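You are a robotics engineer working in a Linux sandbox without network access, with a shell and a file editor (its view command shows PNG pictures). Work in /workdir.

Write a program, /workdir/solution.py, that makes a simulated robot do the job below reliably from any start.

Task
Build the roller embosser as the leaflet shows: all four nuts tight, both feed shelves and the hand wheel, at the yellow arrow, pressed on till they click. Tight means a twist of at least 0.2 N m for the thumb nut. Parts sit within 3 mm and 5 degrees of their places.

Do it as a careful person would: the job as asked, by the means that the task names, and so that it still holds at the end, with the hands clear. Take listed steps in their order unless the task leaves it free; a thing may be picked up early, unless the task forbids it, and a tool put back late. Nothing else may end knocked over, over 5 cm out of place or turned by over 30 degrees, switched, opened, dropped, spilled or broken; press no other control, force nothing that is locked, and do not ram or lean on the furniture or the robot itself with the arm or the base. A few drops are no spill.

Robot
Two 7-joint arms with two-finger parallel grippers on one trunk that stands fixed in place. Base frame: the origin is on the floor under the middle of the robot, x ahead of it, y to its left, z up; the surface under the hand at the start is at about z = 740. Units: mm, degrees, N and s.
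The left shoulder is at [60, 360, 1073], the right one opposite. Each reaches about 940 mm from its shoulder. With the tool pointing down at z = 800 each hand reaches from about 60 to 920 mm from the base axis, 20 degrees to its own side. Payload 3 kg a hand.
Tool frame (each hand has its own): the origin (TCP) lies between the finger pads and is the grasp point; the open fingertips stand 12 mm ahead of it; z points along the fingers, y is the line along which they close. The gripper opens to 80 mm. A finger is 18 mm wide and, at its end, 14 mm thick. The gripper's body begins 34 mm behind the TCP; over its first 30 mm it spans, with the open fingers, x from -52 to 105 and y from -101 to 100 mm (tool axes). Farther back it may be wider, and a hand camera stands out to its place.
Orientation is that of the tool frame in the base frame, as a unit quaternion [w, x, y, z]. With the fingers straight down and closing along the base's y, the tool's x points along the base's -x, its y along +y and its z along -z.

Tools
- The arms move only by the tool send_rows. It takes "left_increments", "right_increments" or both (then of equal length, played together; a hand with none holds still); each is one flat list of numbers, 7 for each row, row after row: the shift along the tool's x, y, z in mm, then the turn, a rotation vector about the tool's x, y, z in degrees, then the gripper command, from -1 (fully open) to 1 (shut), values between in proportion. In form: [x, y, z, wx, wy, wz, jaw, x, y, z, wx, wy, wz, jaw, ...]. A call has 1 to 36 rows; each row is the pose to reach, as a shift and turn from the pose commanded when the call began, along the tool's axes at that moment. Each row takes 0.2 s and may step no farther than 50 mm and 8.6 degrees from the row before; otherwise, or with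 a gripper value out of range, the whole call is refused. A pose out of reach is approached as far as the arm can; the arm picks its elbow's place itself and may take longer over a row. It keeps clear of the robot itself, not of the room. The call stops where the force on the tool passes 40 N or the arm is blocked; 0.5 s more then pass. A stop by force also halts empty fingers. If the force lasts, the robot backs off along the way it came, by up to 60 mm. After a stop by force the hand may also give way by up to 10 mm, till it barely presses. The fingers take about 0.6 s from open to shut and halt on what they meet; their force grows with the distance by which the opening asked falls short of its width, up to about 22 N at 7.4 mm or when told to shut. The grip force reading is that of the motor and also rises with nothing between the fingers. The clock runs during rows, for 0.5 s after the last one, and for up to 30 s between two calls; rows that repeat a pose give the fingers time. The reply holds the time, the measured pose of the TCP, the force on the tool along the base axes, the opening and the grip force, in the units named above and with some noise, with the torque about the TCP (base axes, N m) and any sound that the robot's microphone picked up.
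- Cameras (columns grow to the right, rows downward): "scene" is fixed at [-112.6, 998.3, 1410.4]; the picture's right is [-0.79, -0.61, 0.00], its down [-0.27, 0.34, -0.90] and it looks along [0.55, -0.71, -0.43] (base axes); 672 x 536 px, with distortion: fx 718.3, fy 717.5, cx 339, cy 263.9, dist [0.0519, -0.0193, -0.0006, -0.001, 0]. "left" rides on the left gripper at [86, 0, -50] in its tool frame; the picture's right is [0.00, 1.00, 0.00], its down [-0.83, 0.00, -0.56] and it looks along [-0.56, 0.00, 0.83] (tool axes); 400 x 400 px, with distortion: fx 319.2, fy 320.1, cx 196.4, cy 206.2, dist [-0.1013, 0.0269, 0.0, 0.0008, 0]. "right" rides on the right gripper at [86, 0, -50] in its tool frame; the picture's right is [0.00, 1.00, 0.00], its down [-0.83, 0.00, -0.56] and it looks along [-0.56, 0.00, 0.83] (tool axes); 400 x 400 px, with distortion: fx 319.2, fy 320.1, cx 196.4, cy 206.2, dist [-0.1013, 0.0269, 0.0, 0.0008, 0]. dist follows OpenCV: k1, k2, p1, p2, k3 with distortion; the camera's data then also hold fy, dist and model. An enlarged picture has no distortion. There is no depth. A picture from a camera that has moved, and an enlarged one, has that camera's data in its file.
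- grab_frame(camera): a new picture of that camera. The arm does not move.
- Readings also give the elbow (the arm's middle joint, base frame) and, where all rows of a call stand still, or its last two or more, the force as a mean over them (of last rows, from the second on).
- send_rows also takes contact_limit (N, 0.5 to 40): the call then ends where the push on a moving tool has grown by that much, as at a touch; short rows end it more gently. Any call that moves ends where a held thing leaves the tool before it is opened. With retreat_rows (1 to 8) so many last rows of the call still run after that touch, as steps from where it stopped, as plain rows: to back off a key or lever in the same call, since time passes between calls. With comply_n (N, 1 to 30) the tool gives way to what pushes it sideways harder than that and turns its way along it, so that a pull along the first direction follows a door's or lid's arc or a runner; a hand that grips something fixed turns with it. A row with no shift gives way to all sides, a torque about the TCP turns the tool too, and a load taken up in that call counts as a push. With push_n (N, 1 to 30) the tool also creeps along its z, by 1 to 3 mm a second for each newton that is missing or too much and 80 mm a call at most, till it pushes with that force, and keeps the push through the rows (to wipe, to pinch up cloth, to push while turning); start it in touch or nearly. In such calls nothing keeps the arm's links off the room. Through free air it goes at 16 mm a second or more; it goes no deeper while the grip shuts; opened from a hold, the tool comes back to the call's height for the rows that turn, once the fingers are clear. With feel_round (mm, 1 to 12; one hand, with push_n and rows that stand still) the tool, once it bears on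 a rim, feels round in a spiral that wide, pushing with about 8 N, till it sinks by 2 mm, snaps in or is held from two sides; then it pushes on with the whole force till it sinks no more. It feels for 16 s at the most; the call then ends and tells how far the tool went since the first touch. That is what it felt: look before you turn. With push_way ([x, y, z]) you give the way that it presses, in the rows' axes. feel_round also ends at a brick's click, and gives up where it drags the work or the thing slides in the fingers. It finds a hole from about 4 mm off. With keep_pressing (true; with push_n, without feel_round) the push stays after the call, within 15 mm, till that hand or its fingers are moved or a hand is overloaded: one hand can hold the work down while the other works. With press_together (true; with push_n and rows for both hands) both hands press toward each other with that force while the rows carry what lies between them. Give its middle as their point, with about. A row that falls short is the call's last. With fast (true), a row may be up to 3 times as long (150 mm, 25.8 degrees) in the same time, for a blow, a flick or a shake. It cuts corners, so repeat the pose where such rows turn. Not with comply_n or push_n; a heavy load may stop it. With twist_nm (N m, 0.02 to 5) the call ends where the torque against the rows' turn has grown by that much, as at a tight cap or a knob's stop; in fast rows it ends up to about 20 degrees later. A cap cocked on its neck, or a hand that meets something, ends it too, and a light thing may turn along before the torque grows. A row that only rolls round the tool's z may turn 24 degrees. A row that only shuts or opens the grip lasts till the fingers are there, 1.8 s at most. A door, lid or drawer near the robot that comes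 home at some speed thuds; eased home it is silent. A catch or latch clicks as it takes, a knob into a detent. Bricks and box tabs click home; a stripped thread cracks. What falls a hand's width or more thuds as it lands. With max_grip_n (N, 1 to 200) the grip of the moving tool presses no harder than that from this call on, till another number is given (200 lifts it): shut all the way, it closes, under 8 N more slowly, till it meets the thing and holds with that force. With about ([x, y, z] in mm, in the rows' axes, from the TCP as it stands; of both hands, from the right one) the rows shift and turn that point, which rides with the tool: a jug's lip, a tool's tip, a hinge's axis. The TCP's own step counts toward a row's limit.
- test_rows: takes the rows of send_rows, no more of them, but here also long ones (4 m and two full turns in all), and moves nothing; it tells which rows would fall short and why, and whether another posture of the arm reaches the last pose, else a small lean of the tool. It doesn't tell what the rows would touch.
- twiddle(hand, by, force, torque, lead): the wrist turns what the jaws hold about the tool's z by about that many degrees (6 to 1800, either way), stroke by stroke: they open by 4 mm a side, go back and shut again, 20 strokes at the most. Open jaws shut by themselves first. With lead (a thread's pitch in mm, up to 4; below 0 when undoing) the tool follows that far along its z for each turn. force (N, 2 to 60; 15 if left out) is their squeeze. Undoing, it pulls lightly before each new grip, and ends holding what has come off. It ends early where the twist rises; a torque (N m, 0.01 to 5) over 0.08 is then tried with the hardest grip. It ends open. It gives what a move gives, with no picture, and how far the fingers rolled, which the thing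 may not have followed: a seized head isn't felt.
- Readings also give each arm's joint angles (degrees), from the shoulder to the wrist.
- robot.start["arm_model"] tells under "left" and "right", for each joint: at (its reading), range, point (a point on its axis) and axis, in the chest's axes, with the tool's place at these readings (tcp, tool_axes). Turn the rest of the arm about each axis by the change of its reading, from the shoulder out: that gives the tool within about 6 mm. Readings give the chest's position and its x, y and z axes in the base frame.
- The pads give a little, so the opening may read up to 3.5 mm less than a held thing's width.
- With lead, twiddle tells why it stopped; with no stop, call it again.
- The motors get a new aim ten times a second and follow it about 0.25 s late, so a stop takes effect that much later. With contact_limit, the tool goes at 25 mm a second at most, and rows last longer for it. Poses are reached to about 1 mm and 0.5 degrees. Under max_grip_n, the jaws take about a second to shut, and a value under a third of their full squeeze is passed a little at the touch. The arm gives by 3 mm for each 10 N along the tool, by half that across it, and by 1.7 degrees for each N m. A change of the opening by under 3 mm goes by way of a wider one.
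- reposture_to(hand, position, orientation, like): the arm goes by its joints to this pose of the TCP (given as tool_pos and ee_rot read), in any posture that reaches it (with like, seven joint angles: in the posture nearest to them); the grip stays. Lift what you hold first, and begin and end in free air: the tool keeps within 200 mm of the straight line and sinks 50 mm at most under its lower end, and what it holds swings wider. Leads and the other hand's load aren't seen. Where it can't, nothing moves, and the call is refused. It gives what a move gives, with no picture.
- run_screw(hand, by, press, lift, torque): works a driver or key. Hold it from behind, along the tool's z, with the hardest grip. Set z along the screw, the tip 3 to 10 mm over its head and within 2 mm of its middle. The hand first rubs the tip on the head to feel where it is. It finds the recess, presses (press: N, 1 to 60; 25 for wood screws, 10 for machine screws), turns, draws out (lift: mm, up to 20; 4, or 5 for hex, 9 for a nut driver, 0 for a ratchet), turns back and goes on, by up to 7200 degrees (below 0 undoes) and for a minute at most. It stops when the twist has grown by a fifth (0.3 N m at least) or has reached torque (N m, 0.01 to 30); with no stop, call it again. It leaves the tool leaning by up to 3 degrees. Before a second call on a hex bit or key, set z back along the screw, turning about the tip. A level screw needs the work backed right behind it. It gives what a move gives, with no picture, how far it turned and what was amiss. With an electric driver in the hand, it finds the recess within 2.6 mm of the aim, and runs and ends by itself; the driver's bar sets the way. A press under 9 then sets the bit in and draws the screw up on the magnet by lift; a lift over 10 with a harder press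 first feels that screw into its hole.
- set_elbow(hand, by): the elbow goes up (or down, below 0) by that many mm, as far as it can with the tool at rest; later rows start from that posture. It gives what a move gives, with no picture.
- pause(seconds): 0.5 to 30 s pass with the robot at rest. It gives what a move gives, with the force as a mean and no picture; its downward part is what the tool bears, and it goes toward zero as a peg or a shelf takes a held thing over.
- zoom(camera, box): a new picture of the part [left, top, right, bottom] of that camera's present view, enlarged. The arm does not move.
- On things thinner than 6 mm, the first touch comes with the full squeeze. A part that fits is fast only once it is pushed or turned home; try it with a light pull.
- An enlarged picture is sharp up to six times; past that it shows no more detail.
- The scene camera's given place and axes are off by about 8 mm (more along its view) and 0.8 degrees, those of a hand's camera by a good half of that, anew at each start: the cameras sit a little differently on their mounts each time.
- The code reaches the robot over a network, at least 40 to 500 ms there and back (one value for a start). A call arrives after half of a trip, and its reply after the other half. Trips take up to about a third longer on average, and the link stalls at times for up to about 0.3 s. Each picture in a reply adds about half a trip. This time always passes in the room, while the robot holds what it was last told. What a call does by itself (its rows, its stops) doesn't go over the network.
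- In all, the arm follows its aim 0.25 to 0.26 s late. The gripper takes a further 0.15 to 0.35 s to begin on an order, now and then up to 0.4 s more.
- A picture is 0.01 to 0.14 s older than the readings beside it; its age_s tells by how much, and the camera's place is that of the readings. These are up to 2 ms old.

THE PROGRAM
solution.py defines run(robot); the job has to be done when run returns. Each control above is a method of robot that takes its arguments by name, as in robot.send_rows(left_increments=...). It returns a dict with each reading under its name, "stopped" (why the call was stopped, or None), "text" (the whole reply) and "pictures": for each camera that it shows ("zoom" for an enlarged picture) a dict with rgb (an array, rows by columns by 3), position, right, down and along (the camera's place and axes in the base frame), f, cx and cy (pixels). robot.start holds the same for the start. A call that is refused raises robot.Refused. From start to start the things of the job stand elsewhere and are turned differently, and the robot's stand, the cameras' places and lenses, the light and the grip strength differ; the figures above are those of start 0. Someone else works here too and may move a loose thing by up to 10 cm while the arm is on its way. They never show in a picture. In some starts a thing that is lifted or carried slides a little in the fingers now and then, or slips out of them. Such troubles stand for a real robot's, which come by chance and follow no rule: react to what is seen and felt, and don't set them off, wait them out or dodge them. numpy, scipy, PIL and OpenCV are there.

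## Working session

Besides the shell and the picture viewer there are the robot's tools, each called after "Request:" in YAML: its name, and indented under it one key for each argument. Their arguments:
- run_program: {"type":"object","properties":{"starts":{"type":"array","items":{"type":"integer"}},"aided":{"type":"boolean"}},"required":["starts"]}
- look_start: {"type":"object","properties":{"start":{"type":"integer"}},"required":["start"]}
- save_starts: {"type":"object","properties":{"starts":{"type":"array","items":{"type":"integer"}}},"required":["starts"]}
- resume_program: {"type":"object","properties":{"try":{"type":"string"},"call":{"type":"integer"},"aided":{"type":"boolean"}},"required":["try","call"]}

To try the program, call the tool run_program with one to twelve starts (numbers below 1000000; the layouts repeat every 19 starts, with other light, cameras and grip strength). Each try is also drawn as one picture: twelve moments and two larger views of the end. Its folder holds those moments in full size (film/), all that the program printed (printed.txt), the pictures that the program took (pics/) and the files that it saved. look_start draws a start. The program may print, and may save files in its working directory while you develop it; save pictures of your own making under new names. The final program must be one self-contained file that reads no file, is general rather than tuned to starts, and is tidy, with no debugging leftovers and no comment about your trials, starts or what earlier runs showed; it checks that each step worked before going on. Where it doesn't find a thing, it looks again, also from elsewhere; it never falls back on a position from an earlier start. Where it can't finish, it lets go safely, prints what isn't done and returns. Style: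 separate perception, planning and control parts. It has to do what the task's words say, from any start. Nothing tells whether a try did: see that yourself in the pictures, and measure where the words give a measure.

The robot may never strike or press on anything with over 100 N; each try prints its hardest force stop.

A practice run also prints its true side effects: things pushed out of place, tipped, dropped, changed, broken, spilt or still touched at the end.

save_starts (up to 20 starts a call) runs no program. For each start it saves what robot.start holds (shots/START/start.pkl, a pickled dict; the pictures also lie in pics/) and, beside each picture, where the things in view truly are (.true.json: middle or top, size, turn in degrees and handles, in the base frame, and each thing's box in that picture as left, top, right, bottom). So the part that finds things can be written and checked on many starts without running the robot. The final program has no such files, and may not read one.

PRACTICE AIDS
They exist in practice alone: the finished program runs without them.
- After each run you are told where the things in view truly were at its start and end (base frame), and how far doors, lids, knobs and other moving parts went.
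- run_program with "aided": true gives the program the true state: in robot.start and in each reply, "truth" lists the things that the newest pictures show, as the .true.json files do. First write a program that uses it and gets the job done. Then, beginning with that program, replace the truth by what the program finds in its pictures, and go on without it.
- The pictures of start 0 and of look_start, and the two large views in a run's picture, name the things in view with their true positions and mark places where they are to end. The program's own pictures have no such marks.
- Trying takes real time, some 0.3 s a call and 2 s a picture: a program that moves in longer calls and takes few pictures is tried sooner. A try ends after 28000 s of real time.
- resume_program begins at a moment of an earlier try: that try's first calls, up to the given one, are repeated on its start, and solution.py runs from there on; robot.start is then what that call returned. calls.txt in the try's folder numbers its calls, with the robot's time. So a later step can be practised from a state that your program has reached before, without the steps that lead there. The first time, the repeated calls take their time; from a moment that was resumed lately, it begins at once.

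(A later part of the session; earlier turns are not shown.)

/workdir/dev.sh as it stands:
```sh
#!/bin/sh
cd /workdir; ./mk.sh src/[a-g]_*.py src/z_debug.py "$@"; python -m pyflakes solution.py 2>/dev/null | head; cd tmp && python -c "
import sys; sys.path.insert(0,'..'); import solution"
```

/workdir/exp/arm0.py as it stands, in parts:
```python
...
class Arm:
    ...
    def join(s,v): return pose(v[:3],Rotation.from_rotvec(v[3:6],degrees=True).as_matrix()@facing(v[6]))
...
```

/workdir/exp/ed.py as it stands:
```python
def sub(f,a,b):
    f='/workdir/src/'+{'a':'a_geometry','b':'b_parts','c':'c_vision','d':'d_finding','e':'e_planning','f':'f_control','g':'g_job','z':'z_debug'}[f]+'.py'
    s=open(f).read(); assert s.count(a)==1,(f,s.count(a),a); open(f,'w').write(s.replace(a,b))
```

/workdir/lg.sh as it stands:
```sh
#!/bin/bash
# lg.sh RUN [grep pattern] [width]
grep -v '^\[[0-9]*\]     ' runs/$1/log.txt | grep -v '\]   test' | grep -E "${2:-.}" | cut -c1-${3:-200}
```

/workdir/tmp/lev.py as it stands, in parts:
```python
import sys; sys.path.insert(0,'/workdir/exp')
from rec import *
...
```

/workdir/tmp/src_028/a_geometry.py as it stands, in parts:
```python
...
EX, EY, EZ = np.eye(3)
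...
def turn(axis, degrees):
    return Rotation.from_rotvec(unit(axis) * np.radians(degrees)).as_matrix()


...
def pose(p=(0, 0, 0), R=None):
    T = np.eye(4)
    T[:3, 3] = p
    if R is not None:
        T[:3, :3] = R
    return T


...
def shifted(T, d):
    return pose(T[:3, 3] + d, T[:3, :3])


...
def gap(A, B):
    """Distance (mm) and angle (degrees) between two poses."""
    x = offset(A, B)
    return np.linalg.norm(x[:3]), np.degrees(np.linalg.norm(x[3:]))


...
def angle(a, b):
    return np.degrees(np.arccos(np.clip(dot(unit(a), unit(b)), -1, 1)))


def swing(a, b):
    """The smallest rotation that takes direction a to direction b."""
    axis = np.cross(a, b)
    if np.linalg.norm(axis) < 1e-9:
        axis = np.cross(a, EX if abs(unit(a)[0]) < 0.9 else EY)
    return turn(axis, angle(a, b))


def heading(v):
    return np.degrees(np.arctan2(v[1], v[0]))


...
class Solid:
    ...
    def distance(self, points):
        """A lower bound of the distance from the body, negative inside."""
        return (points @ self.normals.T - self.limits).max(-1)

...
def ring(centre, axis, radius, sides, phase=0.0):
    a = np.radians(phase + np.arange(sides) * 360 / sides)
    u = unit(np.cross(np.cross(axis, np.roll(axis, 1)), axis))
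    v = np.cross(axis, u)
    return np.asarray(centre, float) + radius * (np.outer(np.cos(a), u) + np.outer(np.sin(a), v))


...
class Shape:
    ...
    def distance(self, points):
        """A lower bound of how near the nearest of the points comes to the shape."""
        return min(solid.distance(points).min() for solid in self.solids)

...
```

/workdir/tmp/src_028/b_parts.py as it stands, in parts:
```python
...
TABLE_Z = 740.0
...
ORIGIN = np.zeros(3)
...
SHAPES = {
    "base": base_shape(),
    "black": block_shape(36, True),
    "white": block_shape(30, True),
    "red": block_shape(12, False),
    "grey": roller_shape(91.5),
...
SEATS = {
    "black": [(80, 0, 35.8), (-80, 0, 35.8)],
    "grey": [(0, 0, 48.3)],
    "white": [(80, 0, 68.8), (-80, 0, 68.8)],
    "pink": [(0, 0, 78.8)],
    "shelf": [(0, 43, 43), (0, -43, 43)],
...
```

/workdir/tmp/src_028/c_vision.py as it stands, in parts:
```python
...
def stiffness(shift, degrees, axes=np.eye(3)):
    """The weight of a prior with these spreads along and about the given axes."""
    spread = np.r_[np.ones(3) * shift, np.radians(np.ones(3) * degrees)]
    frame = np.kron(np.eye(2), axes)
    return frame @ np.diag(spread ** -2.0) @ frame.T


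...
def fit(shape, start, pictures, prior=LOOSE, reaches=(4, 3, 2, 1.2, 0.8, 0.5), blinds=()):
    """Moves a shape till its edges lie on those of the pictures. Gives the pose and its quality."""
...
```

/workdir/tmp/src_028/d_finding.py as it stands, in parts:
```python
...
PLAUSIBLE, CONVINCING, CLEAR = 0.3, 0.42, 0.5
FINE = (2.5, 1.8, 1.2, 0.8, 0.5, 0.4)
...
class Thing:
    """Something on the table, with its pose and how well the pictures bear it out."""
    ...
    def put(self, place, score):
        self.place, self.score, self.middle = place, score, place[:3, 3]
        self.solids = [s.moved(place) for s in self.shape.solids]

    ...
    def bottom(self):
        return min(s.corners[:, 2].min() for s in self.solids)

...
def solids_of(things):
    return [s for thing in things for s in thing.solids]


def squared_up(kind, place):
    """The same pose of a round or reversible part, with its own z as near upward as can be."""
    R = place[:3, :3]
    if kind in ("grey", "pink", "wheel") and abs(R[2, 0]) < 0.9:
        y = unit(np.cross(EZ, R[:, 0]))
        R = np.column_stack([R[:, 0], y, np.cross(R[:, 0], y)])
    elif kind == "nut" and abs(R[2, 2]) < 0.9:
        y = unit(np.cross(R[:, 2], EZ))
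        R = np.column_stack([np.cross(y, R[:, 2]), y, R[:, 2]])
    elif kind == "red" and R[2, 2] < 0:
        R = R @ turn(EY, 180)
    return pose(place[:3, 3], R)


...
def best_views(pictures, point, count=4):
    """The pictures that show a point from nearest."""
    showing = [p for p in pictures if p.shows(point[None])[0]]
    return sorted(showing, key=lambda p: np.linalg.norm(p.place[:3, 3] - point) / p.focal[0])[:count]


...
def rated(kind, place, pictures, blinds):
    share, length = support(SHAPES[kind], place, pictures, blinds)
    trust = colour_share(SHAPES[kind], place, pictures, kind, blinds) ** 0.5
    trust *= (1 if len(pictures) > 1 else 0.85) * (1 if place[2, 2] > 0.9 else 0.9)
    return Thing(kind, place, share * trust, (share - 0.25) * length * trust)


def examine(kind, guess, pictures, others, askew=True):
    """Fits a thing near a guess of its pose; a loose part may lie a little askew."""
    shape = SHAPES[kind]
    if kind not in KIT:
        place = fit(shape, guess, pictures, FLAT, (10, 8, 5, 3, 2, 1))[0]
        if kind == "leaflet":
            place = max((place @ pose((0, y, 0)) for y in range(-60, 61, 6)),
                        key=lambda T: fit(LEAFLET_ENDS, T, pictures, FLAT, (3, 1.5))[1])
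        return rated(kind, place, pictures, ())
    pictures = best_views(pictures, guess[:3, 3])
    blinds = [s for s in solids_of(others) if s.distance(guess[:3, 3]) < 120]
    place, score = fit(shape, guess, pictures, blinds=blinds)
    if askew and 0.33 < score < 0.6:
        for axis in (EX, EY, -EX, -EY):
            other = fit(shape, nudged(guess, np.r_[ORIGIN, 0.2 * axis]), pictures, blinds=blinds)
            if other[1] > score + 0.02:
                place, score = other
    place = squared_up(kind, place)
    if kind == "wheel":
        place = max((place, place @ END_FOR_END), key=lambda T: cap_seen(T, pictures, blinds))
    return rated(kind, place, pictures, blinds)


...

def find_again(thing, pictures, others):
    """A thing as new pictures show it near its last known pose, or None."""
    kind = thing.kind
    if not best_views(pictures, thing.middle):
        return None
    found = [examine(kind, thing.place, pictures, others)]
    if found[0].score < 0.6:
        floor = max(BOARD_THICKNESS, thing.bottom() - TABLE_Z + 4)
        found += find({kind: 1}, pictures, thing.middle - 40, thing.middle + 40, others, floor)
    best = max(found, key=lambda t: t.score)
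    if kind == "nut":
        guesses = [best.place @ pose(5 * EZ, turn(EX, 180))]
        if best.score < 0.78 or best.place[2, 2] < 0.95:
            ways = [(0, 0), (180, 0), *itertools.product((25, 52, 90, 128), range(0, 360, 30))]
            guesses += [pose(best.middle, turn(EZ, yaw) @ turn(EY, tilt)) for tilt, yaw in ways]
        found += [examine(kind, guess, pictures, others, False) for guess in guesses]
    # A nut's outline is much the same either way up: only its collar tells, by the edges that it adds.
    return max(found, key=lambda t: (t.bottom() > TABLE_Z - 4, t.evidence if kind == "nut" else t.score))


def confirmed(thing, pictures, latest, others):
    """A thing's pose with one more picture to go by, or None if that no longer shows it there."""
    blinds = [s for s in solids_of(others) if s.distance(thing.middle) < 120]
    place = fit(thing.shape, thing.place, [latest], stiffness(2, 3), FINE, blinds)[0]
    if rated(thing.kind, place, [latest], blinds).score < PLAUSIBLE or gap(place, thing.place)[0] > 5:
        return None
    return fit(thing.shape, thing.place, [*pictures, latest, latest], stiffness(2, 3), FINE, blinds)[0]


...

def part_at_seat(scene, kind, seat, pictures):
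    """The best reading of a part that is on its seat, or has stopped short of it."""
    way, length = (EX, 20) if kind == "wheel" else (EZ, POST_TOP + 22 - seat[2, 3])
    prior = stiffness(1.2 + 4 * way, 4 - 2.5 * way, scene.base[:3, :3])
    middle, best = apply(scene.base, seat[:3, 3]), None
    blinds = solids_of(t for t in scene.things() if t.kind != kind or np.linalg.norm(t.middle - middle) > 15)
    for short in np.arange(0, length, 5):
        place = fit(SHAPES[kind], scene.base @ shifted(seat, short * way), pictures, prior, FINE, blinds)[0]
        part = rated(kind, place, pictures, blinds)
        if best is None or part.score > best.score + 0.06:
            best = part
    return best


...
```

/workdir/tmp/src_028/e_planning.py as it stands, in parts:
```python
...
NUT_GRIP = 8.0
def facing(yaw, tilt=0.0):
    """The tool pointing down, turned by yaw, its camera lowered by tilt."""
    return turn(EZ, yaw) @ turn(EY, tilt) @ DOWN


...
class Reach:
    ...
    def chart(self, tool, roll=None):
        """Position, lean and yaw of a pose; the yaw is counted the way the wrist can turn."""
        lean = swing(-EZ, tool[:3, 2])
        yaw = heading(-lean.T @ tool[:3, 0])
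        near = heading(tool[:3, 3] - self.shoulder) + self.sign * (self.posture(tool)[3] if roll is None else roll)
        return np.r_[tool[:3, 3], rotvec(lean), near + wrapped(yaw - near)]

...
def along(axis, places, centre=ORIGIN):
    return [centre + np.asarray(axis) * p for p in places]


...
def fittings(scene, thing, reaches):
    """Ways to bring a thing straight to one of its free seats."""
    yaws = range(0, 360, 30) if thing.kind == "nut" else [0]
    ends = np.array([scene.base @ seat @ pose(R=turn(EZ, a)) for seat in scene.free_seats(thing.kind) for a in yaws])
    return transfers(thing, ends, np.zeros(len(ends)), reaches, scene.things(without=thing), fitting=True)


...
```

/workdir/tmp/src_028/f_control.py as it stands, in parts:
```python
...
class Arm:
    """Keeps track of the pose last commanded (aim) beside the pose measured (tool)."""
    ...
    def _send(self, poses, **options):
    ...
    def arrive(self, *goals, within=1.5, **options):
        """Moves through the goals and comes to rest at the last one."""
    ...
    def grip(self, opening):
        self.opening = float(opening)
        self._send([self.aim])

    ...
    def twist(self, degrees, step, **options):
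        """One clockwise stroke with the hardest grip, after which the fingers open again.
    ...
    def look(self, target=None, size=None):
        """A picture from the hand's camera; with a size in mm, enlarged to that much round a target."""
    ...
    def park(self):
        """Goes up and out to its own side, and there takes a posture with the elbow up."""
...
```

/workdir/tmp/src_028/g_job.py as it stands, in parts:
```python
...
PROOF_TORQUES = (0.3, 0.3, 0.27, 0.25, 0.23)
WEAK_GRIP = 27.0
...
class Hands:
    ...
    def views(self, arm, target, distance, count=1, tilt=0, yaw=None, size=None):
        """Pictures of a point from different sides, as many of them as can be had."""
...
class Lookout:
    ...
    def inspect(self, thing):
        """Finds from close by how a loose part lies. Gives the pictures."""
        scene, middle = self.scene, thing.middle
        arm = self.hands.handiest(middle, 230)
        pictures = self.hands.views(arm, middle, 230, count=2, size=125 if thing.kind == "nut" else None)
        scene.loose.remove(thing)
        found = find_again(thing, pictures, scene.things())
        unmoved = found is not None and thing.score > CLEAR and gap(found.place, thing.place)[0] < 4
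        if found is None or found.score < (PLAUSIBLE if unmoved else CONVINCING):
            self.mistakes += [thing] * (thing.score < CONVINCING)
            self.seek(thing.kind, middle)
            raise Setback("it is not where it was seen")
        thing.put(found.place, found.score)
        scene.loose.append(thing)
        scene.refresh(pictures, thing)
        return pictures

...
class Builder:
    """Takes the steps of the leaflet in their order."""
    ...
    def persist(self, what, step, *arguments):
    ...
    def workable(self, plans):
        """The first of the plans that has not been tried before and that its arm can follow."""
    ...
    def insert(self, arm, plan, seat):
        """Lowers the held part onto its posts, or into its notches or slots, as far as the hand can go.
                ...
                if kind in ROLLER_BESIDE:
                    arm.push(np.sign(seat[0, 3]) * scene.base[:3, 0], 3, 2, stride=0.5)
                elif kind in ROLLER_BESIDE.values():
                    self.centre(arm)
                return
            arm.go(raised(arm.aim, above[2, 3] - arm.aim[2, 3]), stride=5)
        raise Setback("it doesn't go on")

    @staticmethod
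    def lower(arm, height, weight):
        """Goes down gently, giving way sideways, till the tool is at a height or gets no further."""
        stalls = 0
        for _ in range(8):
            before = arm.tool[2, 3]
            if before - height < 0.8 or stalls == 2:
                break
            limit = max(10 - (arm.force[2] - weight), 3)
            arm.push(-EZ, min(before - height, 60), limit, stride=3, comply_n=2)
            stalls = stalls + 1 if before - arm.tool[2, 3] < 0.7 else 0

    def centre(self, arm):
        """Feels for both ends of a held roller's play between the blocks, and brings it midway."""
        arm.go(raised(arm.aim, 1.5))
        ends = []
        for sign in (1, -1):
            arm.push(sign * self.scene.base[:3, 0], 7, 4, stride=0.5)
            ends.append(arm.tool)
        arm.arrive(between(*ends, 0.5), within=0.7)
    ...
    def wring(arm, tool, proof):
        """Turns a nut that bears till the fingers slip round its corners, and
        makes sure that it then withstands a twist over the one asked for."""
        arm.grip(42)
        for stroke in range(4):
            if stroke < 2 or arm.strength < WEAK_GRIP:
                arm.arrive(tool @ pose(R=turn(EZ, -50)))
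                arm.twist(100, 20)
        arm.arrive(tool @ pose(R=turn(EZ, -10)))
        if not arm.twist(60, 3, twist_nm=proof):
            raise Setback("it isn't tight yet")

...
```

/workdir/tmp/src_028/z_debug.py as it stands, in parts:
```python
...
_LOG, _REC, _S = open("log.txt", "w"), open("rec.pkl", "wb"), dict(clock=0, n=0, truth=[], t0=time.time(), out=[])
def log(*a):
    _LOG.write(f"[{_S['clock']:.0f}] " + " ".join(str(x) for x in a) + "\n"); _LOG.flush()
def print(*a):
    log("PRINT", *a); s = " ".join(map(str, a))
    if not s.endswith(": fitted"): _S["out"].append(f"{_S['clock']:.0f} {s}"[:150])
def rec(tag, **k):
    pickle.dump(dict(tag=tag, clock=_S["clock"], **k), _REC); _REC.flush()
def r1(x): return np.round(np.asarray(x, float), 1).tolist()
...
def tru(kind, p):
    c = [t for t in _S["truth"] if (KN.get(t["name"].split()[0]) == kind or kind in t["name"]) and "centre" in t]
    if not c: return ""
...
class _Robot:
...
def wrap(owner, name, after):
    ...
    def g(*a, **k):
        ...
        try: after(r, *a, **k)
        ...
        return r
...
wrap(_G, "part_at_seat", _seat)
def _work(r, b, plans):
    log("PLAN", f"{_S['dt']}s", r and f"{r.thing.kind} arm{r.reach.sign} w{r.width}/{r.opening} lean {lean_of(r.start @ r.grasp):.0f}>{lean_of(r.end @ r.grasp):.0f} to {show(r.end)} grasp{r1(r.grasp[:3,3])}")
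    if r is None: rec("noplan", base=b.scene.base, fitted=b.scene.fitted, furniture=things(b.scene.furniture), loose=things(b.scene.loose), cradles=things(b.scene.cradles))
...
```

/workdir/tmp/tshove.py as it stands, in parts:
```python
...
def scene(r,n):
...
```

```bash
cd /workdir; cat > tmp/e1.py <<'E'
import sys; sys.path.insert(0,'/workdir/exp')
from ed import sub
sub('d','''def find_again(thing, pictures, others):
''','''def laid_level(thing, pictures, others):
    """A block as lying flat, if that explains the pictures about as well as its slight tilt does."""
    R = thing.place[:3, :3]
    up = max([*R.T, *-R.T], key=lambda axis: axis[2])
    if angle(up, EZ) > 8:
        return thing
    pictures, blinds = best_views(pictures, thing.middle), blinds_near(thing.middle, others)
    guess = pose(thing.middle, swing(up, EZ) @ R)
    place = fit(thing.shape, guess, pictures, stiffness(2, (0.05, 0.05, 3)), FINE, blinds)[0]
    level = rated(thing.kind, place, pictures, blinds)
    level.put(shifted(place, max(0, TABLE_Z - level.bottom()) * EZ), max(level.score, thing.score))
    return level if rated(thing.kind, place, pictures, blinds).score > thing.score - 0.08 else thing


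def find_again(thing, pictures, others):
''')
sub('d','''    level = rated(thing.kind, place, pictures, blinds)
    level.put(shifted(place, max(0, TABLE_Z - level.bottom()) * EZ), max(level.score, thing.score))
    return level if rated(thing.kind, place, pictures, blinds).score > thing.score - 0.08 else thing
''','''    level = rated(thing.kind, place, pictures, blinds)
    if level.score < thing.score - 0.08:
        return thing
    return Thing(thing.kind, shifted(place, max(0, TABLE_Z - level.bottom()) * EZ), thing.score)
''')
sub('d','''    return max(found, key=lambda t: (t.bottom() > TABLE_Z - 4, t.evidence if kind == "nut" else t.score))
''','''    best = max(found, key=lambda t: (t.bottom() > TABLE_Z - 4, t.evidence if kind == "nut" else t.score))
    return laid_level(best, pictures, others) if kind in ("black", "white", "red") else best
''')
sub('d','''def squared_up(kind, place):
''','''def blinds_near(point, things):
    return [s for s in solids_of(things) if s.distance(point) < 120]


def squared_up(kind, place):
''')
sub('d','''    pictures = best_views(pictures, guess[:3, 3])
    blinds = [s for s in solids_of(others) if s.distance(guess[:3, 3]) < 120]
''','''    pictures, blinds = best_views(pictures, guess[:3, 3]), blinds_near(guess[:3, 3], others)
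''')
sub('d','''    blinds = [s for s in solids_of(others) if s.distance(thing.middle) < 120]
''','''    blinds = blinds_near(thing.middle, others)
''')
sub('d','''def part_at_seat(scene, kind, seat, pictures):
''','''def nut_shift(expected, picture):
    """How far sideways from where it is expected a nut on its post shows between the open fingers."""
    guesses = [shifted(expected, d) for d in (ORIGIN, *ring(ORIGIN, EZ, 4, 4))]
    fits = [fit(SHAPES["nut"], guess, [picture], stiffness((4, 4, 0.4), 0.5)) for guess in guesses]
    place, score = max(fits, key=lambda f: f[1])
    return (place - expected)[:3, 3] * (1, 1, 0) * (score > CLEAR)


def part_at_seat(scene, kind, seat, pictures):
''')
sub('g','''    @staticmethod
    def wring(arm, tool, proof):
''','''    @staticmethod
    def straddle(arm, tool, back):
        """Turns the open hand back from a pose over a nut, and centres it there anew,
        for a stroke that is off centre drags the machine along. Gives the centred pose."""
        turned = pose(R=turn(EZ, -back))
        arm.arrive(tool @ turned)
        tool = shifted(tool, nut_shift(pose(tool[:3, 3] - NUT_GRIP * EZ), arm.look()))
        arm.arrive(tool @ turned, within=1.0)
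        return tool

    def wring(self, arm, tool, proof):
''')
sub('g','''                arm.arrive(tool @ pose(R=turn(EZ, -50)))
                arm.twist(100, 20)
        arm.arrive(tool @ pose(R=turn(EZ, -10)))
''','''                tool = self.straddle(arm, tool, 50)
                arm.twist(100, 20)
        self.straddle(arm, tool, 10)
''')
sub('g','''        pictures = self.hands.views(arm, middle, 230, count=2, size=125 if thing.kind == "nut" else None)
''','''        yaw = heading(middle - arm.reach.shoulder) + arm.reach.sign * (-20, -20, 25, -75)[thing.troubles % 4]
        pictures = self.hands.views(arm, middle, 230, count=2, yaw=yaw, size=125 if thing.kind == "nut" else None)
''')
sub('z','''def _work(r, b, plans):''','''def _nsh(r, expected, picture):
    log("NUT", picture.n, r1(r), round(fit(SHAPES["nut"], shifted(expected, r), [picture], stiffness(0.3, 0.3), FINE)[1], 2), r1(expected[:3, 3] + r), tru("nut", expected[:3, 3]), tru("base", expected[:3, 3])); rec("nut", kind="nut", old=expected, place=shifted(expected, r), pics=[picture.n], others=[])
wrap(_G, "nut_shift", _nsh)
def _work(r, b, plans):''')
E
python tmp/e1.py; ./dev.sh; cat exp/short.py; cat exp/nutx.py | head -30
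```

```text
def _build(self):
    self.hands.park()
    self.persist("finding the kit", self.lookout.get_bearings)
    for kind in ("black", "black", "grey", "white", "white", "pink", "wheel"):
        self.persist(NAMES[kind], self.fit_next, kind)
    self.hands.park()
Builder.build = _build
ATTEMPTS = 3
NUT_TORQUE, LEAST_NUT_TORQUE = 0.09, 0.05
def _build(self):
    self.hands.park()
    self.persist("finding the kit", self.lookout.get_bearings)
    self.persist("nut", self.fit_next, "nut")
    self.hands.park()
    seat = pose(min(SEATS["nut"], key=lambda p: np.linalg.norm(p - self.scene.fitted[0][1][:3, 3])))
    for reach, tool in nut_grips(self.hands.reaches, self.scene.base @ seat, self.scene.things()):
        arm = self.hands.of(reach); way = self.hands.passable(arm, tool, descend=True)
        if way is not None: break
    arm.opening = 42.0; arm.arrive(*way); arm.arrive(tool, stride=6, contact_limit=8)
    def yaw():
        tr = self.robot.grab_frame(camera=arm.side)["truth"]
        n = [t for t in tr if "nut" in t["name"] and t["centre"][2] > 840]; b = [t for t in tr if "embosser" in t["name"]]
        return (n[0]["yaw"] if n else None, b and (b[0]["yaw"], b[0]["centre"][:2]))
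    def tw(by, tq, force=20):
        arm.grip(42); arm.arrive(tool)
        r = self.robot.twiddle(hand=arm.side, by=by, force=force, torque=tq, lead=2 if by > 0 else -1.25); arm._read(r); arm.aim, arm.opening = arm.tool, max(arm.width, 39.0)
        log("X tw", by, tq, force, yaw(), (r["stopped"] or "")[:90], re.findall(r"rolled: \S+|strokes: \S+", r["text"]))
    def still(): return self.robot.send_rows(**arm._rows([arm.aim] * 2))[arm.side + "_torque"][2]
    log("X start", yaw())
    for tq in (0.09, 0.12, 0.15, 0.2, 0.25, 0.25, 0.25, 0.3, 0.3): tw(120, tq)
    for tq, f in ((0.25, 20), (0.25, 20), (0.25, 10), (0.3, 20)):
        tw(-60, 1.0, 40); tw(240, tq, f)
    tw(-60, 1.0, 40); tw(240, 0.09)
    arm.grip(42); arm.arrive(tool @ pose(R=turn(EZ, -25)))
    zero = np.mean([still() for _ in range(4)])
    arm.grip(0); out = []
    for k in range(36):
        arm.go(arm.aim @ pose(R=turn(EZ, 1.5))); out.append((round(float(np.mean([still(), still()]) - zero), 2), yaw()[0]))
```

```bash
cd /workdir; cat > exp/smoke3.py <<'E'
def _build(self):
    self.hands.park()
    self.persist("finding the kit", self.lookout.get_bearings)
    for thing in [t for t in self.scene.loose if t.kind == "red"]:
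        for _ in range(3):
            self.hands.park(); thing.troubles += 1; self.lookout.inspect(thing); self.workable(fittings(self.scene, thing, self.hands.reaches))
    self.persist("nut", self.fit_next, "nut")
    seat = pose(min(SEATS["nut"], key=lambda p: np.linalg.norm(p - self.scene.fitted[0][1][:3, 3])))
    self.persist("nut", self.tighten, seat, iter(PROOF_TORQUES))
    self.hands.park()
Builder.build = _build
ATTEMPTS = 2
E
./dev.sh exp/smoke3.py
```

```text
(no output)
```

Request:
run_program:
  starts: [69,65]
  aided: true

```text
start 69: the program ran to its end; ended at 608 s after 313 calls; force stops 0; side effects: none; picture: runs/029_start69/film.png
truly, at the start (base frame, mm): embosser base middle [581.0, -41.0, 800.0], turned -88.0 degrees; black foot block middle [657.0, 299.0, 766.0], turned -15.0 degrees; white bearing block middle [404.0, 201.0, 755.0], turned -164.0 degrees; red pressure block middle [514.0, 153.0, 754.0], turned -164.0 degrees; black foot block middle [724.0, 423.0, 758.0], turned 46.0 degrees; white bearing block middle [482.0, 390.0, 755.0], turned 62.0 degrees; red pressure block middle [430.0, 46.0, 746.0], turned -86.0 degrees; grey rubber roller middle [465.0, -308.0, 767.0], turned 172.0 degrees; pink star roller middle [527.0, -327.0, 767.0], turned 172.0 degrees; bridge plate middle [695.0, -339.0, 762.0], turned -98.0 degrees; cream feed shelf middle [837.0, 220.0, 773.0], turned -16.0 degrees; cream feed shelf middle [432.0, -82.0, 773.0], turned -57.0 degrees; thumb nut middle [754.0, 92.0, 752.0], turned 90.0 degrees; thumb nut middle [665.0, 135.0, 756.0], turned 139.0 degrees; thumb nut middle [595.0, 160.0, 756.0], turned -149.0 degrees; thumb nut middle [572.0, 225.0, 756.0], turned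 54.0 degrees
truly, at the end (base frame, mm): embosser base middle [572.0, -43.0, 800.0], turned -94.0 degrees; black foot block middle [657.0, 299.0, 766.0], turned -15.0 degrees; white bearing block middle [404.0, 201.0, 755.0], turned -164.0 degrees; red pressure block middle [514.0, 153.0, 754.0], turned -164.0 degrees; black foot block middle [724.0, 423.0, 758.0], turned 46.0 degrees; white bearing block middle [482.0, 390.0, 755.0], turned 62.0 degrees; red pressure block middle [430.0, 46.0, 746.0], turned -86.0 degrees; grey rubber roller middle [465.0, -308.0, 767.0], turned 172.0 degrees; pink star roller middle [527.0, -327.0, 767.0], turned 172.0 degrees; bridge plate middle [695.0, -339.0, 762.0], turned -98.0 degrees; cream feed shelf middle [837.0, 220.0, 773.0], turned -16.0 degrees; cream feed shelf middle [432.0, -82.0, 773.0], turned -57.0 degrees; thumb nut middle [754.0, 92.0, 752.0], turned 90.0 degrees; thumb nut middle [665.0, 135.0, 756.0], turned 139.0 degrees; thumb nut middle [595.0, 160.0, 756.0], turned -149.0 degrees; thumb nut middle [540.0, -121.0, 852.0], turned 18.0 degrees
608 The embosser is built. | 608s sim, 716s real, 49 pics

start 65: the program ran to its end; ended at 429 s after 292 calls; force stops 0; side effects: none; picture: runs/029_start65/film.png
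truly, at the start (base frame, mm): embosser base middle [585.0, 14.0, 800.0], turned -89.0 degrees; black foot block middle [595.0, 249.0, 766.0], turned 79.0 degrees; white bearing block middle [681.0, 452.0, 755.0], turned 120.0 degrees; red pressure block middle [839.0, 331.0, 746.0], turned 80.0 degrees; black foot block middle [720.0, 247.0, 766.0], turned 13.0 degrees; white bearing block middle [730.0, 29.0, 755.0], turned 49.0 degrees; red pressure block middle [815.0, 246.0, 746.0], turned 35.0 degrees; grey rubber roller middle [459.0, -311.0, 767.0], turned -174.0 degrees; pink star roller middle [525.0, -315.0, 767.0], turned -174.0 degrees; bridge plate middle [690.0, -285.0, 762.0], turned -84.0 degrees; cream feed shelf middle [447.0, 386.0, 773.0], turned 28.0 degrees; cream feed shelf middle [583.0, 347.0, 781.0], turned 171.0 degrees; thumb nut middle [698.0, 162.0, 756.0], turned 112.0 degrees; thumb nut middle [648.0, 194.0, 756.0], turned -97.0 degrees; thumb nut middle [568.0, 172.0, 756.0], turned -87.0 degrees; thumb nut middle [504.0, 204.0, 756.0], turned 150.0 degrees
truly, at the end (base frame, mm): embosser base middle [585.0, 14.0, 800.0], turned -89.0 degrees; black foot block middle [595.0, 249.0, 766.0], turned 79.0 degrees; white bearing block middle [681.0, 452.0, 755.0], turned 120.0 degrees; red pressure block middle [839.0, 331.0, 746.0], turned 80.0 degrees; black foot block middle [720.0, 247.0, 766.0], turned 13.0 degrees; white bearing block middle [730.0, 29.0, 755.0], turned 49.0 degrees; red pressure block middle [815.0, 246.0, 746.0], turned 35.0 degrees; grey rubber roller middle [459.0, -311.0, 767.0], turned -174.0 degrees; pink star roller middle [525.0, -315.0, 767.0], turned -174.0 degrees; bridge plate middle [690.0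, -285.0, 762.0], turned -84.0 degrees; cream feed shelf middle [447.0, 386.0, 773.0], turned 28.0 degrees; cream feed shelf middle [583.0, 347.0, 781.0], turned 171.0 degrees; thumb nut middle [698.0, 162.0, 756.0], turned 112.0 degrees; thumb nut middle [648.0, 194.0, 756.0], turned -97.0 degrees; thumb nut middle [566.0, 172.0, 756.0], turned -94.0 degrees; thumb nut middle [497.0, 262.0, 756.0], turned 149.0 degrees
347 nut: it has been moved
416 nut: it slipped out of the fingers
429 Not finished: nut: it did not work in 2 attempts. Still to fit: 2 x black foot block, 1 x grey roller, 2 x white bearing block, 1 x pink roller, 2 | 429s sim, 463s real, 48 pics
```

```bash
cd /workdir; ./lg.sh 029_start69 'AGAIN|PLAN|NUT|SEAT|BASE|PRINT' 190; ./lg.sh 029_start65 'AGAIN|PLAN' 150;  awk -F'[][]' '$2>=490' runs/029_start69/log.txt | grep -E 'twid|send . (5|20) |w 2[3-6]\.' | cut -c1-170
```

```text
[181] AGAIN red 0s [25, 26] 0.90 [430.5, 45.8, 745.8] y93.7 t0.0 d[0.5, 0.2, -1.1][0.8, -0.0, 0.1] TRUE[430.0, 46.0, 746.0] y-86.0 t0
[181] PLAN 3s None
[200] AGAIN red 0s [27, 28] 0.86 [430.7, 45.7, 745.8] y93.5 t0.0 d[0.2, -0.1, 0.0][-0.0, 0.0, -0.1] TRUE[430.0, 46.0, 746.0] y-86.0 t0
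[200] PLAN 3s None
[220] AGAIN red 0s [29, 30] 0.88 [430.5, 45.9, 745.8] y93.7 t0.0 d[-0.1, 0.2, -0.0][0.0, -0.0, 0.2] TRUE[430.0, 46.0, 746.0] y-86.0 t0
[220] PLAN 2s None
[237] AGAIN red 0s [31, 32] 0.89 [514.4, 153.4, 753.5] y15.9 t0.0 d[0.2, -0.1, -0.4][-0.2, 0.8, 0.1] TRUE[514.0, 153.0, 754.0] y-164.0 t0
[245] PLAN 6s red arm-1 w20/38 lean 0>0 to [583.4, -120.2, 829.6] y-88.3 t0.0 grasp[0.0, 0.0, 8.3]
[254] AGAIN red 0s [33, 34] 0.89 [514.3, 153.1, 753.6] y15.9 t0.0 d[-0.1, -0.4, 0.2][0.0, -0.0, 0.0] TRUE[514.0, 153.0, 754.0] y-164.0 t0
[261] PLAN 7s red arm-1 w20/38 lean 0>0 to [583.4, -120.2, 829.6] y-88.3 t0.0 grasp[0.0, 0.0, 8.3]
[271] AGAIN red 0s [35, 36] 0.88 [514.3, 153.2, 753.2] y15.9 t0.0 d[0.0, 0.1, -0.5][-0.0, 0.0, -0.0] TRUE[514.0, 153.0, 754.0] y-164.0 t0
[278] PLAN 6s red arm-1 w20/38 lean 0>0 to [583.4, -120.2, 829.6] y-88.3 t0.0 grasp[0.0, 0.0, 8.3]
[287] AGAIN nut 0s [37, 38] 0.88 [572.3, 225.4, 755.6] y3.2 t1.4 d[-0.4, 0.1, -0.4][1.9, 2.8, 0.1] TRUE[572.0, 225.0, 756.0] y54.0 t0
[287] PLAN 0s nut arm1 w25.5/43.5 lean 1>0 to [557.4, -121.0, 851.6] y91.7 t0.0 grasp[-0.0, 0.0, 7.0]
[308] BASE [40] True 0.85 [0.0, 0.1, 0.0][-0.0, -0.0, -0.1] [581.0, -40.1, 739.9] y-88.3 t0.0 TRUE[581.0, -41.0, 800.0] y-88.0 t0
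[499] BASE [41] True 0.75 [0.0, -0.8, -0.0][-0.0, 0.0, -0.3] [581.0, -41.0, 739.9] y-88.7 t0.0 TRUE[580.0, -42.0, 800.0] y-89.0 t0
[499] SEAT nut [41] 0.68 [-0.3, -0.1, 0.1][-0.8, 0.1, -0.0] [556.7, -121.3, 851.8] y91.3 t0.8 TRUE[556.0, -122.0, 852.0] y36.0 t0
[536] NUT 42 [-1.1, 0.8, 0.0] 0.82 [555.7, -120.8, 851.5] TRUE[556.0, -122.0, 852.0] y37.0 t0 TRUE[580.0, -42.0, 800.0] y-89.0 t0
[548] NUT 43 [-2.7, 0.3, 0.0] 0.81 [553.0, -120.4, 851.5] TRUE[553.0, -122.0, 852.0] y23.0 t0 TRUE[579.0, -42.0, 800.0] y-90.0 t0
[560] NUT 44 [-4.4, -0.1, 0.0] 0.83 [548.6, -120.5, 851.5] TRUE[549.0, -122.0, 852.0] y21.0 t0 TRUE[576.0, -42.0, 800.0] y-91.0 t0
[570] NUT 45 [-4.1, 0.5, 0.0] 0.81 [544.5, -120.0, 851.5] TRUE[544.0, -121.0, 852.0] y20.0 t0 TRUE[574.0, -43.0, 800.0] y-93.0 t0
[580] NUT 46 [-3.9, -0.2, 0.0] 0.86 [540.6, -120.2, 851.5] TRUE[540.0, -121.0, 852.0] y18.0 t0 TRUE[572.0, -43.0, 800.0] y-94.0 t0
[589] BASE [47] False 0.18 [0.0, 0.0, 0.0][0.0, 0.0, 0.0] [581.0, -41.0, 739.9] y-88.7 t0.0 TRUE[572.0, -43.0, 800.0] y-94.0 t0
[589] SEAT nut [47] 0.1 [1.2, 0.5, 0.6][0.6, 0.3, 0.0] [557.4, -122.8, 852.2] y-88.7 t0.7 TRUE[540.0, -121.0, 852.0] y18.0 t0
[597] BASE [47, 48, 49] False 0.19 [0.0, 0.0, 0.0][0.0, 0.0, 0.0] [581.0, -41.0, 739.9] y-88.7 t0.0 TRUE[572.0, -43.0, 800.0] y-94.0 t0
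[597] BASE [47, 48, 49] True 0.84 [-0.0, 0.0, 0.0][-0.0, 0.0, -0.0] [571.7, -43.2, 740.1] y-94.2 t0.0 TRUE[572.0, -43.0, 800.0] y-94.0 t0
[597] SEAT nut [47, 48, 49] 0.81 [0.1, 0.1, 0.8][1.2, 0.1, 0.0] [540.0, -121.2, 852.7] y-94.2 t1.2 TRUE[540.0, -121.0, 852.0] y18.0 t0
[608] PRINT The embosser is built.
[194] AGAIN red 0s [25, 26] 0.80 [838.9, 331.0, 745.8] y79.7 t0.0 d[0.4, -0.7, 0.1][-5.9, 1.1, -0.1] TRUE[839.0, 331.0, 746.0] y80.0 t0
[194] PLAN 1s red arm1 w20/38 lean 5>5 to [586.1, -66.3, 829.4] y-89.1 t0.0 grasp[0.0, 14.7, 8.3]
[210] AGAIN red 0s [27, 28] 0.68 [839.0, 331.2, 745.8] y79.8 t0.0 d[0.1, 0.2, 0.0][0.0, -0.0, 0.2] TRUE[839.0, 331.0, 746.0] y80.0 t0
[210] PLAN 1s red arm1 w20/38 lean 5>5 to [586.1, -66.3, 829.4] y-89.1 t0.0 grasp[0.0, 14.7, 8.3]
[228] AGAIN red 0s [29, 30] 0.69 [838.8, 331.2, 745.8] y79.8 t0.0 d[-0.2, -0.0, -0.0][0.0, 0.0, -0.0] TRUE[839.0, 331.0, 746.0] y80.0 t0
[228] PLAN 1s red arm1 w20/38 lean 5>5 to [586.1, -66.3, 829.4] y-89.1 t0.0 grasp[0.0, 14.7, 8.3]
[246] AGAIN red 0s [31, 32] 0.78 [815.2, 245.7, 745.8] y35.0 t0.0 d[0.1, -0.0, 0.7][0.1, -0.4, 0.1] TRUE[815.0, 246.0, 746.0] y35.0 t0
[246] PLAN 1s red arm1 w20/38 lean 5>5 to [583.7, 93.6, 829.5] y-89.1 t0.0 grasp[0.0, -0.7, 8.3]
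[265] AGAIN red 0s [33, 34] 0.85 [815.5, 245.7, 745.8] y35.0 t0.0 d[0.3, 0.0, 0.0][0.0, -0.0, 0.1] TRUE[815.0, 246.0, 746.0] y35.0 t0
[265] PLAN 1s red arm1 w20/38 lean 5>5 to [583.7, 93.6, 829.5] y-89.1 t0.0 grasp[0.0, -0.7, 8.3]
[282] AGAIN red 0s [35, 36] 0.80 [815.3, 245.4, 745.8] y34.9 t0.0 d[-0.2, -0.3, -0.0][-0.0, 0.0, -0.1] TRUE[815.0, 246.0, 746.0] y35.0 t0
[282] PLAN 1s red arm1 w20/38 lean 5>5 to [583.7, 93.6, 829.5] y-89.1 t0.0 grasp[0.0, -0.7, 8.3]
[299] AGAIN nut 0s [37, 38] 0.84 [504.0, 203.7, 755.4] y-0.1 t0.7 d[0.4, -1.0, 1.5][-0.8, 1.7, 0.0] TRUE[504.0, 204.0, 756.0] y150.0 t0
[306] PLAN 6s nut arm-1 w25.5/43.5 lean 1>0 to [557.7, 93.2, 851.5] y-89.1 t0.0 grasp[-0.0, 0.0, 7.0]
[367] AGAIN nut 0s [43, 44] 0.87 [568.2, 171.8, 755.3] y-10.7 t0.8 d[1.1, -0.9, 1.1][-2.3, -1.2, -0.0] TRUE[568.0, 172.0, 756.0] y-87.0 t0
[367] PLAN 1s nut arm1 w25.5/43.5 lean 1>0 to [560.1, -66.7, 851.4] y90.9 t0.0 grasp[-0.0, 0.0, 7.0]
[495]     twid l 0 {'by': 360, 'force': 20, 'torque': 0.1, 'lead': 2} [555.6, -122.0, 860.4] F [0.2, 0.0, -0.8] w 37.9 g0.0 T0.0 j [12, 47, 38, 91, -34, 53, -147] STOP th
[532]     twid r 0 {'by': 360, 'force': 20, 'torque': 0.1, 'lead': 2} [556.8, -121.6, 859.1] F [-0.2, 0.4, -0.3] w 40.6 g0.0 T-0.01 j [6, 20, 18, 126, -11, 34, -5] STOP t
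[540]     send r 1  [555.7, -120.9, 859.3] F [0.5, -1.1, 0.2] w 25.3  j   
[542]     send r 5  [555.4, -122.3, 859.1] F [-1.8, -3.8, 0.7] w 25.0  j [15, 19, 9, 127, -5, 33, 39]  
[552]     send r 1  [552.9, -120.5, 860.3] F [2.0, 0.3, 0.7] w 23.9  j   
[554]     send r 5  [553.2, -122.3, 859.4] F [1.2, -6.9, 0.9] w 24.8  j [16, 19, 8, 127, -5, 33, 39]  
[563]     send r 1  [548.6, -120.6, 859.4] F [1.3, 0.7, 0.2] w 23.8  j   
[565]     send r 5  [548.1, -122.0, 858.8] F [1.1, -3.2, 0.1] w 24.7  j [17, 18, 8, 128, -5, 32, 39]  
[574]     send r 1  [544.2, -120.3, 859.3] F [0.1, 0.3, -0.3] w 23.8  j   
[576]     send r 5  [543.9, -121.6, 858.8] F [0.0, -4.3, 0.1] w 24.5  j [17, 18, 8, 129, -4, 32, 39]  
[584]     send r 1  [540.8, -120.6, 859.0] F [-0.2, -0.2, 0.7] w 24.7  j   
[586]     send r 20 {'twist_nm': 0.3} [541.0, -120.6, 859.0] F [0.0, 0.1, -0.1] w 23.8 g20.9 T0.04 j [9, 18, 16, 129, -9, 32, -6] STOP row 5: the torque grew by the amoun
[592]     send r 5  [541.9, -137.0, 959.0] F [-0.4, 0.3, 0.9] w 79.6  j [6, 6, 18, 129, -2, 45, -18]  
```

```bash
cd /workdir; grep -n twiddle runs/029_start69/calls.txt | tail -2; cat > exp/strokes.py <<'E'
def run(robot):
    robot = _Robot(robot)
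    arm = Arm(robot, "right"); arm.opening = 42.0; arm.grip(42)
    R = facing(arm.reach.chart(arm.tool)[6]); z = 859.6
    def nut():
        tr = robot.grab_frame(camera="right")["truth"]
        n = [t for t in tr if "nut" in t["name"] and t["centre"][2] > 840][0]
        return np.array([*n["centre"][:2], z]), n["yaw"]
    def touch(p, back):
        arm.arrive(pose(p, R) @ pose(R=turn(EZ, -back)), within=0.8)
    out = []
    V = {"A100@20": (100, 20, {}), "B60@20": (60, 20, {}), "C100@20c3": (100, 20, dict(comply_n=3)), "D100@5": (100, 5, {}), "E100@8c2": (96, 8, dict(comply_n=2))}
    for rep in range(3):
        for name, (deg, step, o) in V.items():
            try:
                p, y = nut(); touch(p, deg / 2); t0 = _S["clock"]; arm.grip(0); a = arm.tool; t0 = _S["clock"]
                arm._send([arm.aim @ pose(R=turn(EZ, k)) for k in range(step, deg + 1, step)], **o)
                d, rolled, f, st, dt = arm.tool[:3, 3] - a[:3, 3], gap(a, arm.tool)[1], arm.force, arm.stopped, _S["clock"] - t0
                arm.grip(42); q, y2 = nut()
                out.append(f"{name} walk {r1((q - p)[:2])} nut {y2 - y:.0f} tcp {r1(d)} rolled {rolled:.0f} F {r1(f)} {dt:.1f}s {(st or '')[:40]}")
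            except (Setback, robot.Refused) as e:
                out.append(f"{name} {e!r}"); arm.grip(42)
    builtins.print("\n".join(sorted(out)))
E
./dev.sh exp/strokes.py
```

```text
240:240 495.3 s twiddle
257:257 532.0 s twiddle
```

Request:
resume_program:
  try: "029_start69"
  call: 257
  aided: true

```text
start 69: the program ran to its end; ended at 693 s after 124 calls; force stops 0; side effects: none; picture: runs/030_start69/film.png
truly, at the start (base frame, mm): embosser base middle [581.0, -41.0, 800.0], turned -88.0 degrees; black foot block middle [657.0, 299.0, 766.0], turned -15.0 degrees; white bearing block middle [404.0, 201.0, 755.0], turned -164.0 degrees; red pressure block middle [514.0, 153.0, 754.0], turned -164.0 degrees; black foot block middle [724.0, 423.0, 758.0], turned 46.0 degrees; white bearing block middle [482.0, 390.0, 755.0], turned 62.0 degrees; red pressure block middle [430.0, 46.0, 746.0], turned -86.0 degrees; grey rubber roller middle [465.0, -308.0, 767.0], turned 172.0 degrees; pink star roller middle [527.0, -327.0, 767.0], turned 172.0 degrees; bridge plate middle [695.0, -339.0, 762.0], turned -98.0 degrees; cream feed shelf middle [837.0, 220.0, 773.0], turned -16.0 degrees; cream feed shelf middle [432.0, -82.0, 773.0], turned -57.0 degrees; thumb nut middle [754.0, 92.0, 752.0], turned 90.0 degrees; thumb nut middle [665.0, 135.0, 756.0], turned 139.0 degrees; thumb nut middle [595.0, 160.0, 756.0], turned -149.0 degrees; thumb nut middle [572.0, 225.0, 756.0], turned 54.0 degrees
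truly, at the end (base frame, mm): embosser base middle [564.0, -53.0, 800.0], turned -97.0 degrees; black foot block middle [657.0, 299.0, 766.0], turned -15.0 degrees; white bearing block middle [404.0, 201.0, 755.0], turned -164.0 degrees; red pressure block middle [514.0, 153.0, 754.0], turned -164.0 degrees; black foot block middle [724.0, 423.0, 758.0], turned 46.0 degrees; white bearing block middle [482.0, 390.0, 755.0], turned 62.0 degrees; red pressure block middle [430.0, 46.0, 746.0], turned -86.0 degrees; grey rubber roller middle [465.0, -308.0, 767.0], turned 172.0 degrees; pink star roller middle [527.0, -327.0, 767.0], turned 172.0 degrees; bridge plate middle [695.0, -339.0, 762.0], turned -98.0 degrees; cream feed shelf middle [837.0, 220.0, 773.0], turned -16.0 degrees; cream feed shelf middle [432.0, -82.0, 773.0], turned -57.0 degrees; thumb nut middle [754.0, 92.0, 752.0], turned 90.0 degrees; thumb nut middle [665.0, 135.0, 756.0], turned 139.0 degrees; thumb nut middle [595.0, 160.0, 756.0], turned -149.0 degrees; thumb nut middle [529.0, -129.0, 852.0], turned 15.0 degrees
A100@20 walk [-2.0, -1.0] nut -1 tcp [0.8, -1.7, -0.2] rolled 100 F [0.3, -3.0, 0.0] 1.6s 
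A100@20 walk [-2.0, 0.0] nut -1 tcp [-0.1, -1.1, -0.2] rolled 100 F [0.7, -3.3, 0.0] 1.7s 
A100@20 walk [-3.0, -1.0] nut -13 tcp [0.2, -1.0, -0.2] rolled 100 F [-2.0, -6.2, 0.7] 1.7s 
B60@20 walk [-1.0, -1.0] nut 0 tcp [0.1, -0.4, -0.4] rolled 60 F [0.6, -2.3, 0.0] 1.4s 
B60@20 walk [-1.0, -1.0] nut 0 tcp [0.2, -0.8, 0.1] rolled 60 F [-0.6, -0.4, -0.1] 1.2s 
B60@20 walk [-2.0, -1.0] nut -1 tcp [-0.3, -0.7, -0.6] rolled 60 F [1.7, -2.5, 0.4] 1.2s 
C100@20c3 walk [-2.0, 0.0] nut 0 tcp [0.1, -0.7, -0.2] rolled 100 F [1.0, -0.2, -1.0] 2.0s 
C100@20c3 walk [-2.0, 0.0] nut 0 tcp [0.2, -1.1, -0.2] rolled 100 F [-1.4, -0.5, -0.4] 1.8s 
C100@20c3 walk [-3.0, -1.0] nut -1 tcp [-0.2, -0.9, -0.1] rolled 100 F [1.9, -2.2, -0.3] 1.9s 
D100@5 walk [-1.0, -1.0] nut -1 tcp [0.3, -0.9, -0.6] rolled 100 F [1.6, -2.7, -0.2] 4.6s 
D100@5 walk [-1.0, 0.0] nut -1 tcp [0.0, -0.8, -0.4] rolled 99 F [1.3, -2.7, 0.8] 4.7s 
D100@5 walk [-1.0, 0.0] nut 0 tcp [-0.2, 0.4, 0.0] rolled 99 F [-1.1, 0.2, -1.1] 4.6s 
E100@8c2 walk [-1.0, 0.0] nut 0 tcp [-0.1, -0.6, -0.6] rolled 95 F [0.5, -1.0, 0.3] 3.0s 
E100@8c2 walk [-2.0, 0.0] nut 0 tcp [-0.4, -0.8, -0.5] rolled 95 F [0.3, -3.1, -0.2] 3.0s 
E100@8c2 walk [-2.0, 0.0] nut 0 tcp [0.1, -0.3, -0.1] rolled 95 F [-0.4, -1.3, 1.0] 3.0s
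```

```bash
cd /workdir; cat > tmp/e1.py <<'E'
import sys; sys.path.insert(0,'/workdir/exp')
from ed import sub
sub('g','''        """Turns a nut that bears till the fingers slip round its corners, and
        makes sure that it then withstands a twist over the one asked for."""
        arm.grip(42)
        for stroke in range(4):
            if stroke < 2 or arm.strength < WEAK_GRIP:
                tool = self.straddle(arm, tool, 50)
                arm.twist(100, 20)
''','''        """Turns a nut that bears till the fingers slip round its corners, and makes sure that it then
        withstands a twist over the one asked for. Weak fingers twist harder in quick strokes."""
        arm.grip(42)
        tool = self.straddle(arm, tool, 50)
        arm.twist(100, 5)
        for step in (20, 20) if arm.strength < WEAK_GRIP else (5,):
            tool = self.straddle(arm, tool, 50)
            arm.twist(100, step)
''')
sub('g','WEAK_GRIP = 27.0','WEAK_GRIP = 32.0')
E
python tmp/e1.py; ./dev.sh; cp -r src tmp/src_031
```

```text
(no output)
```

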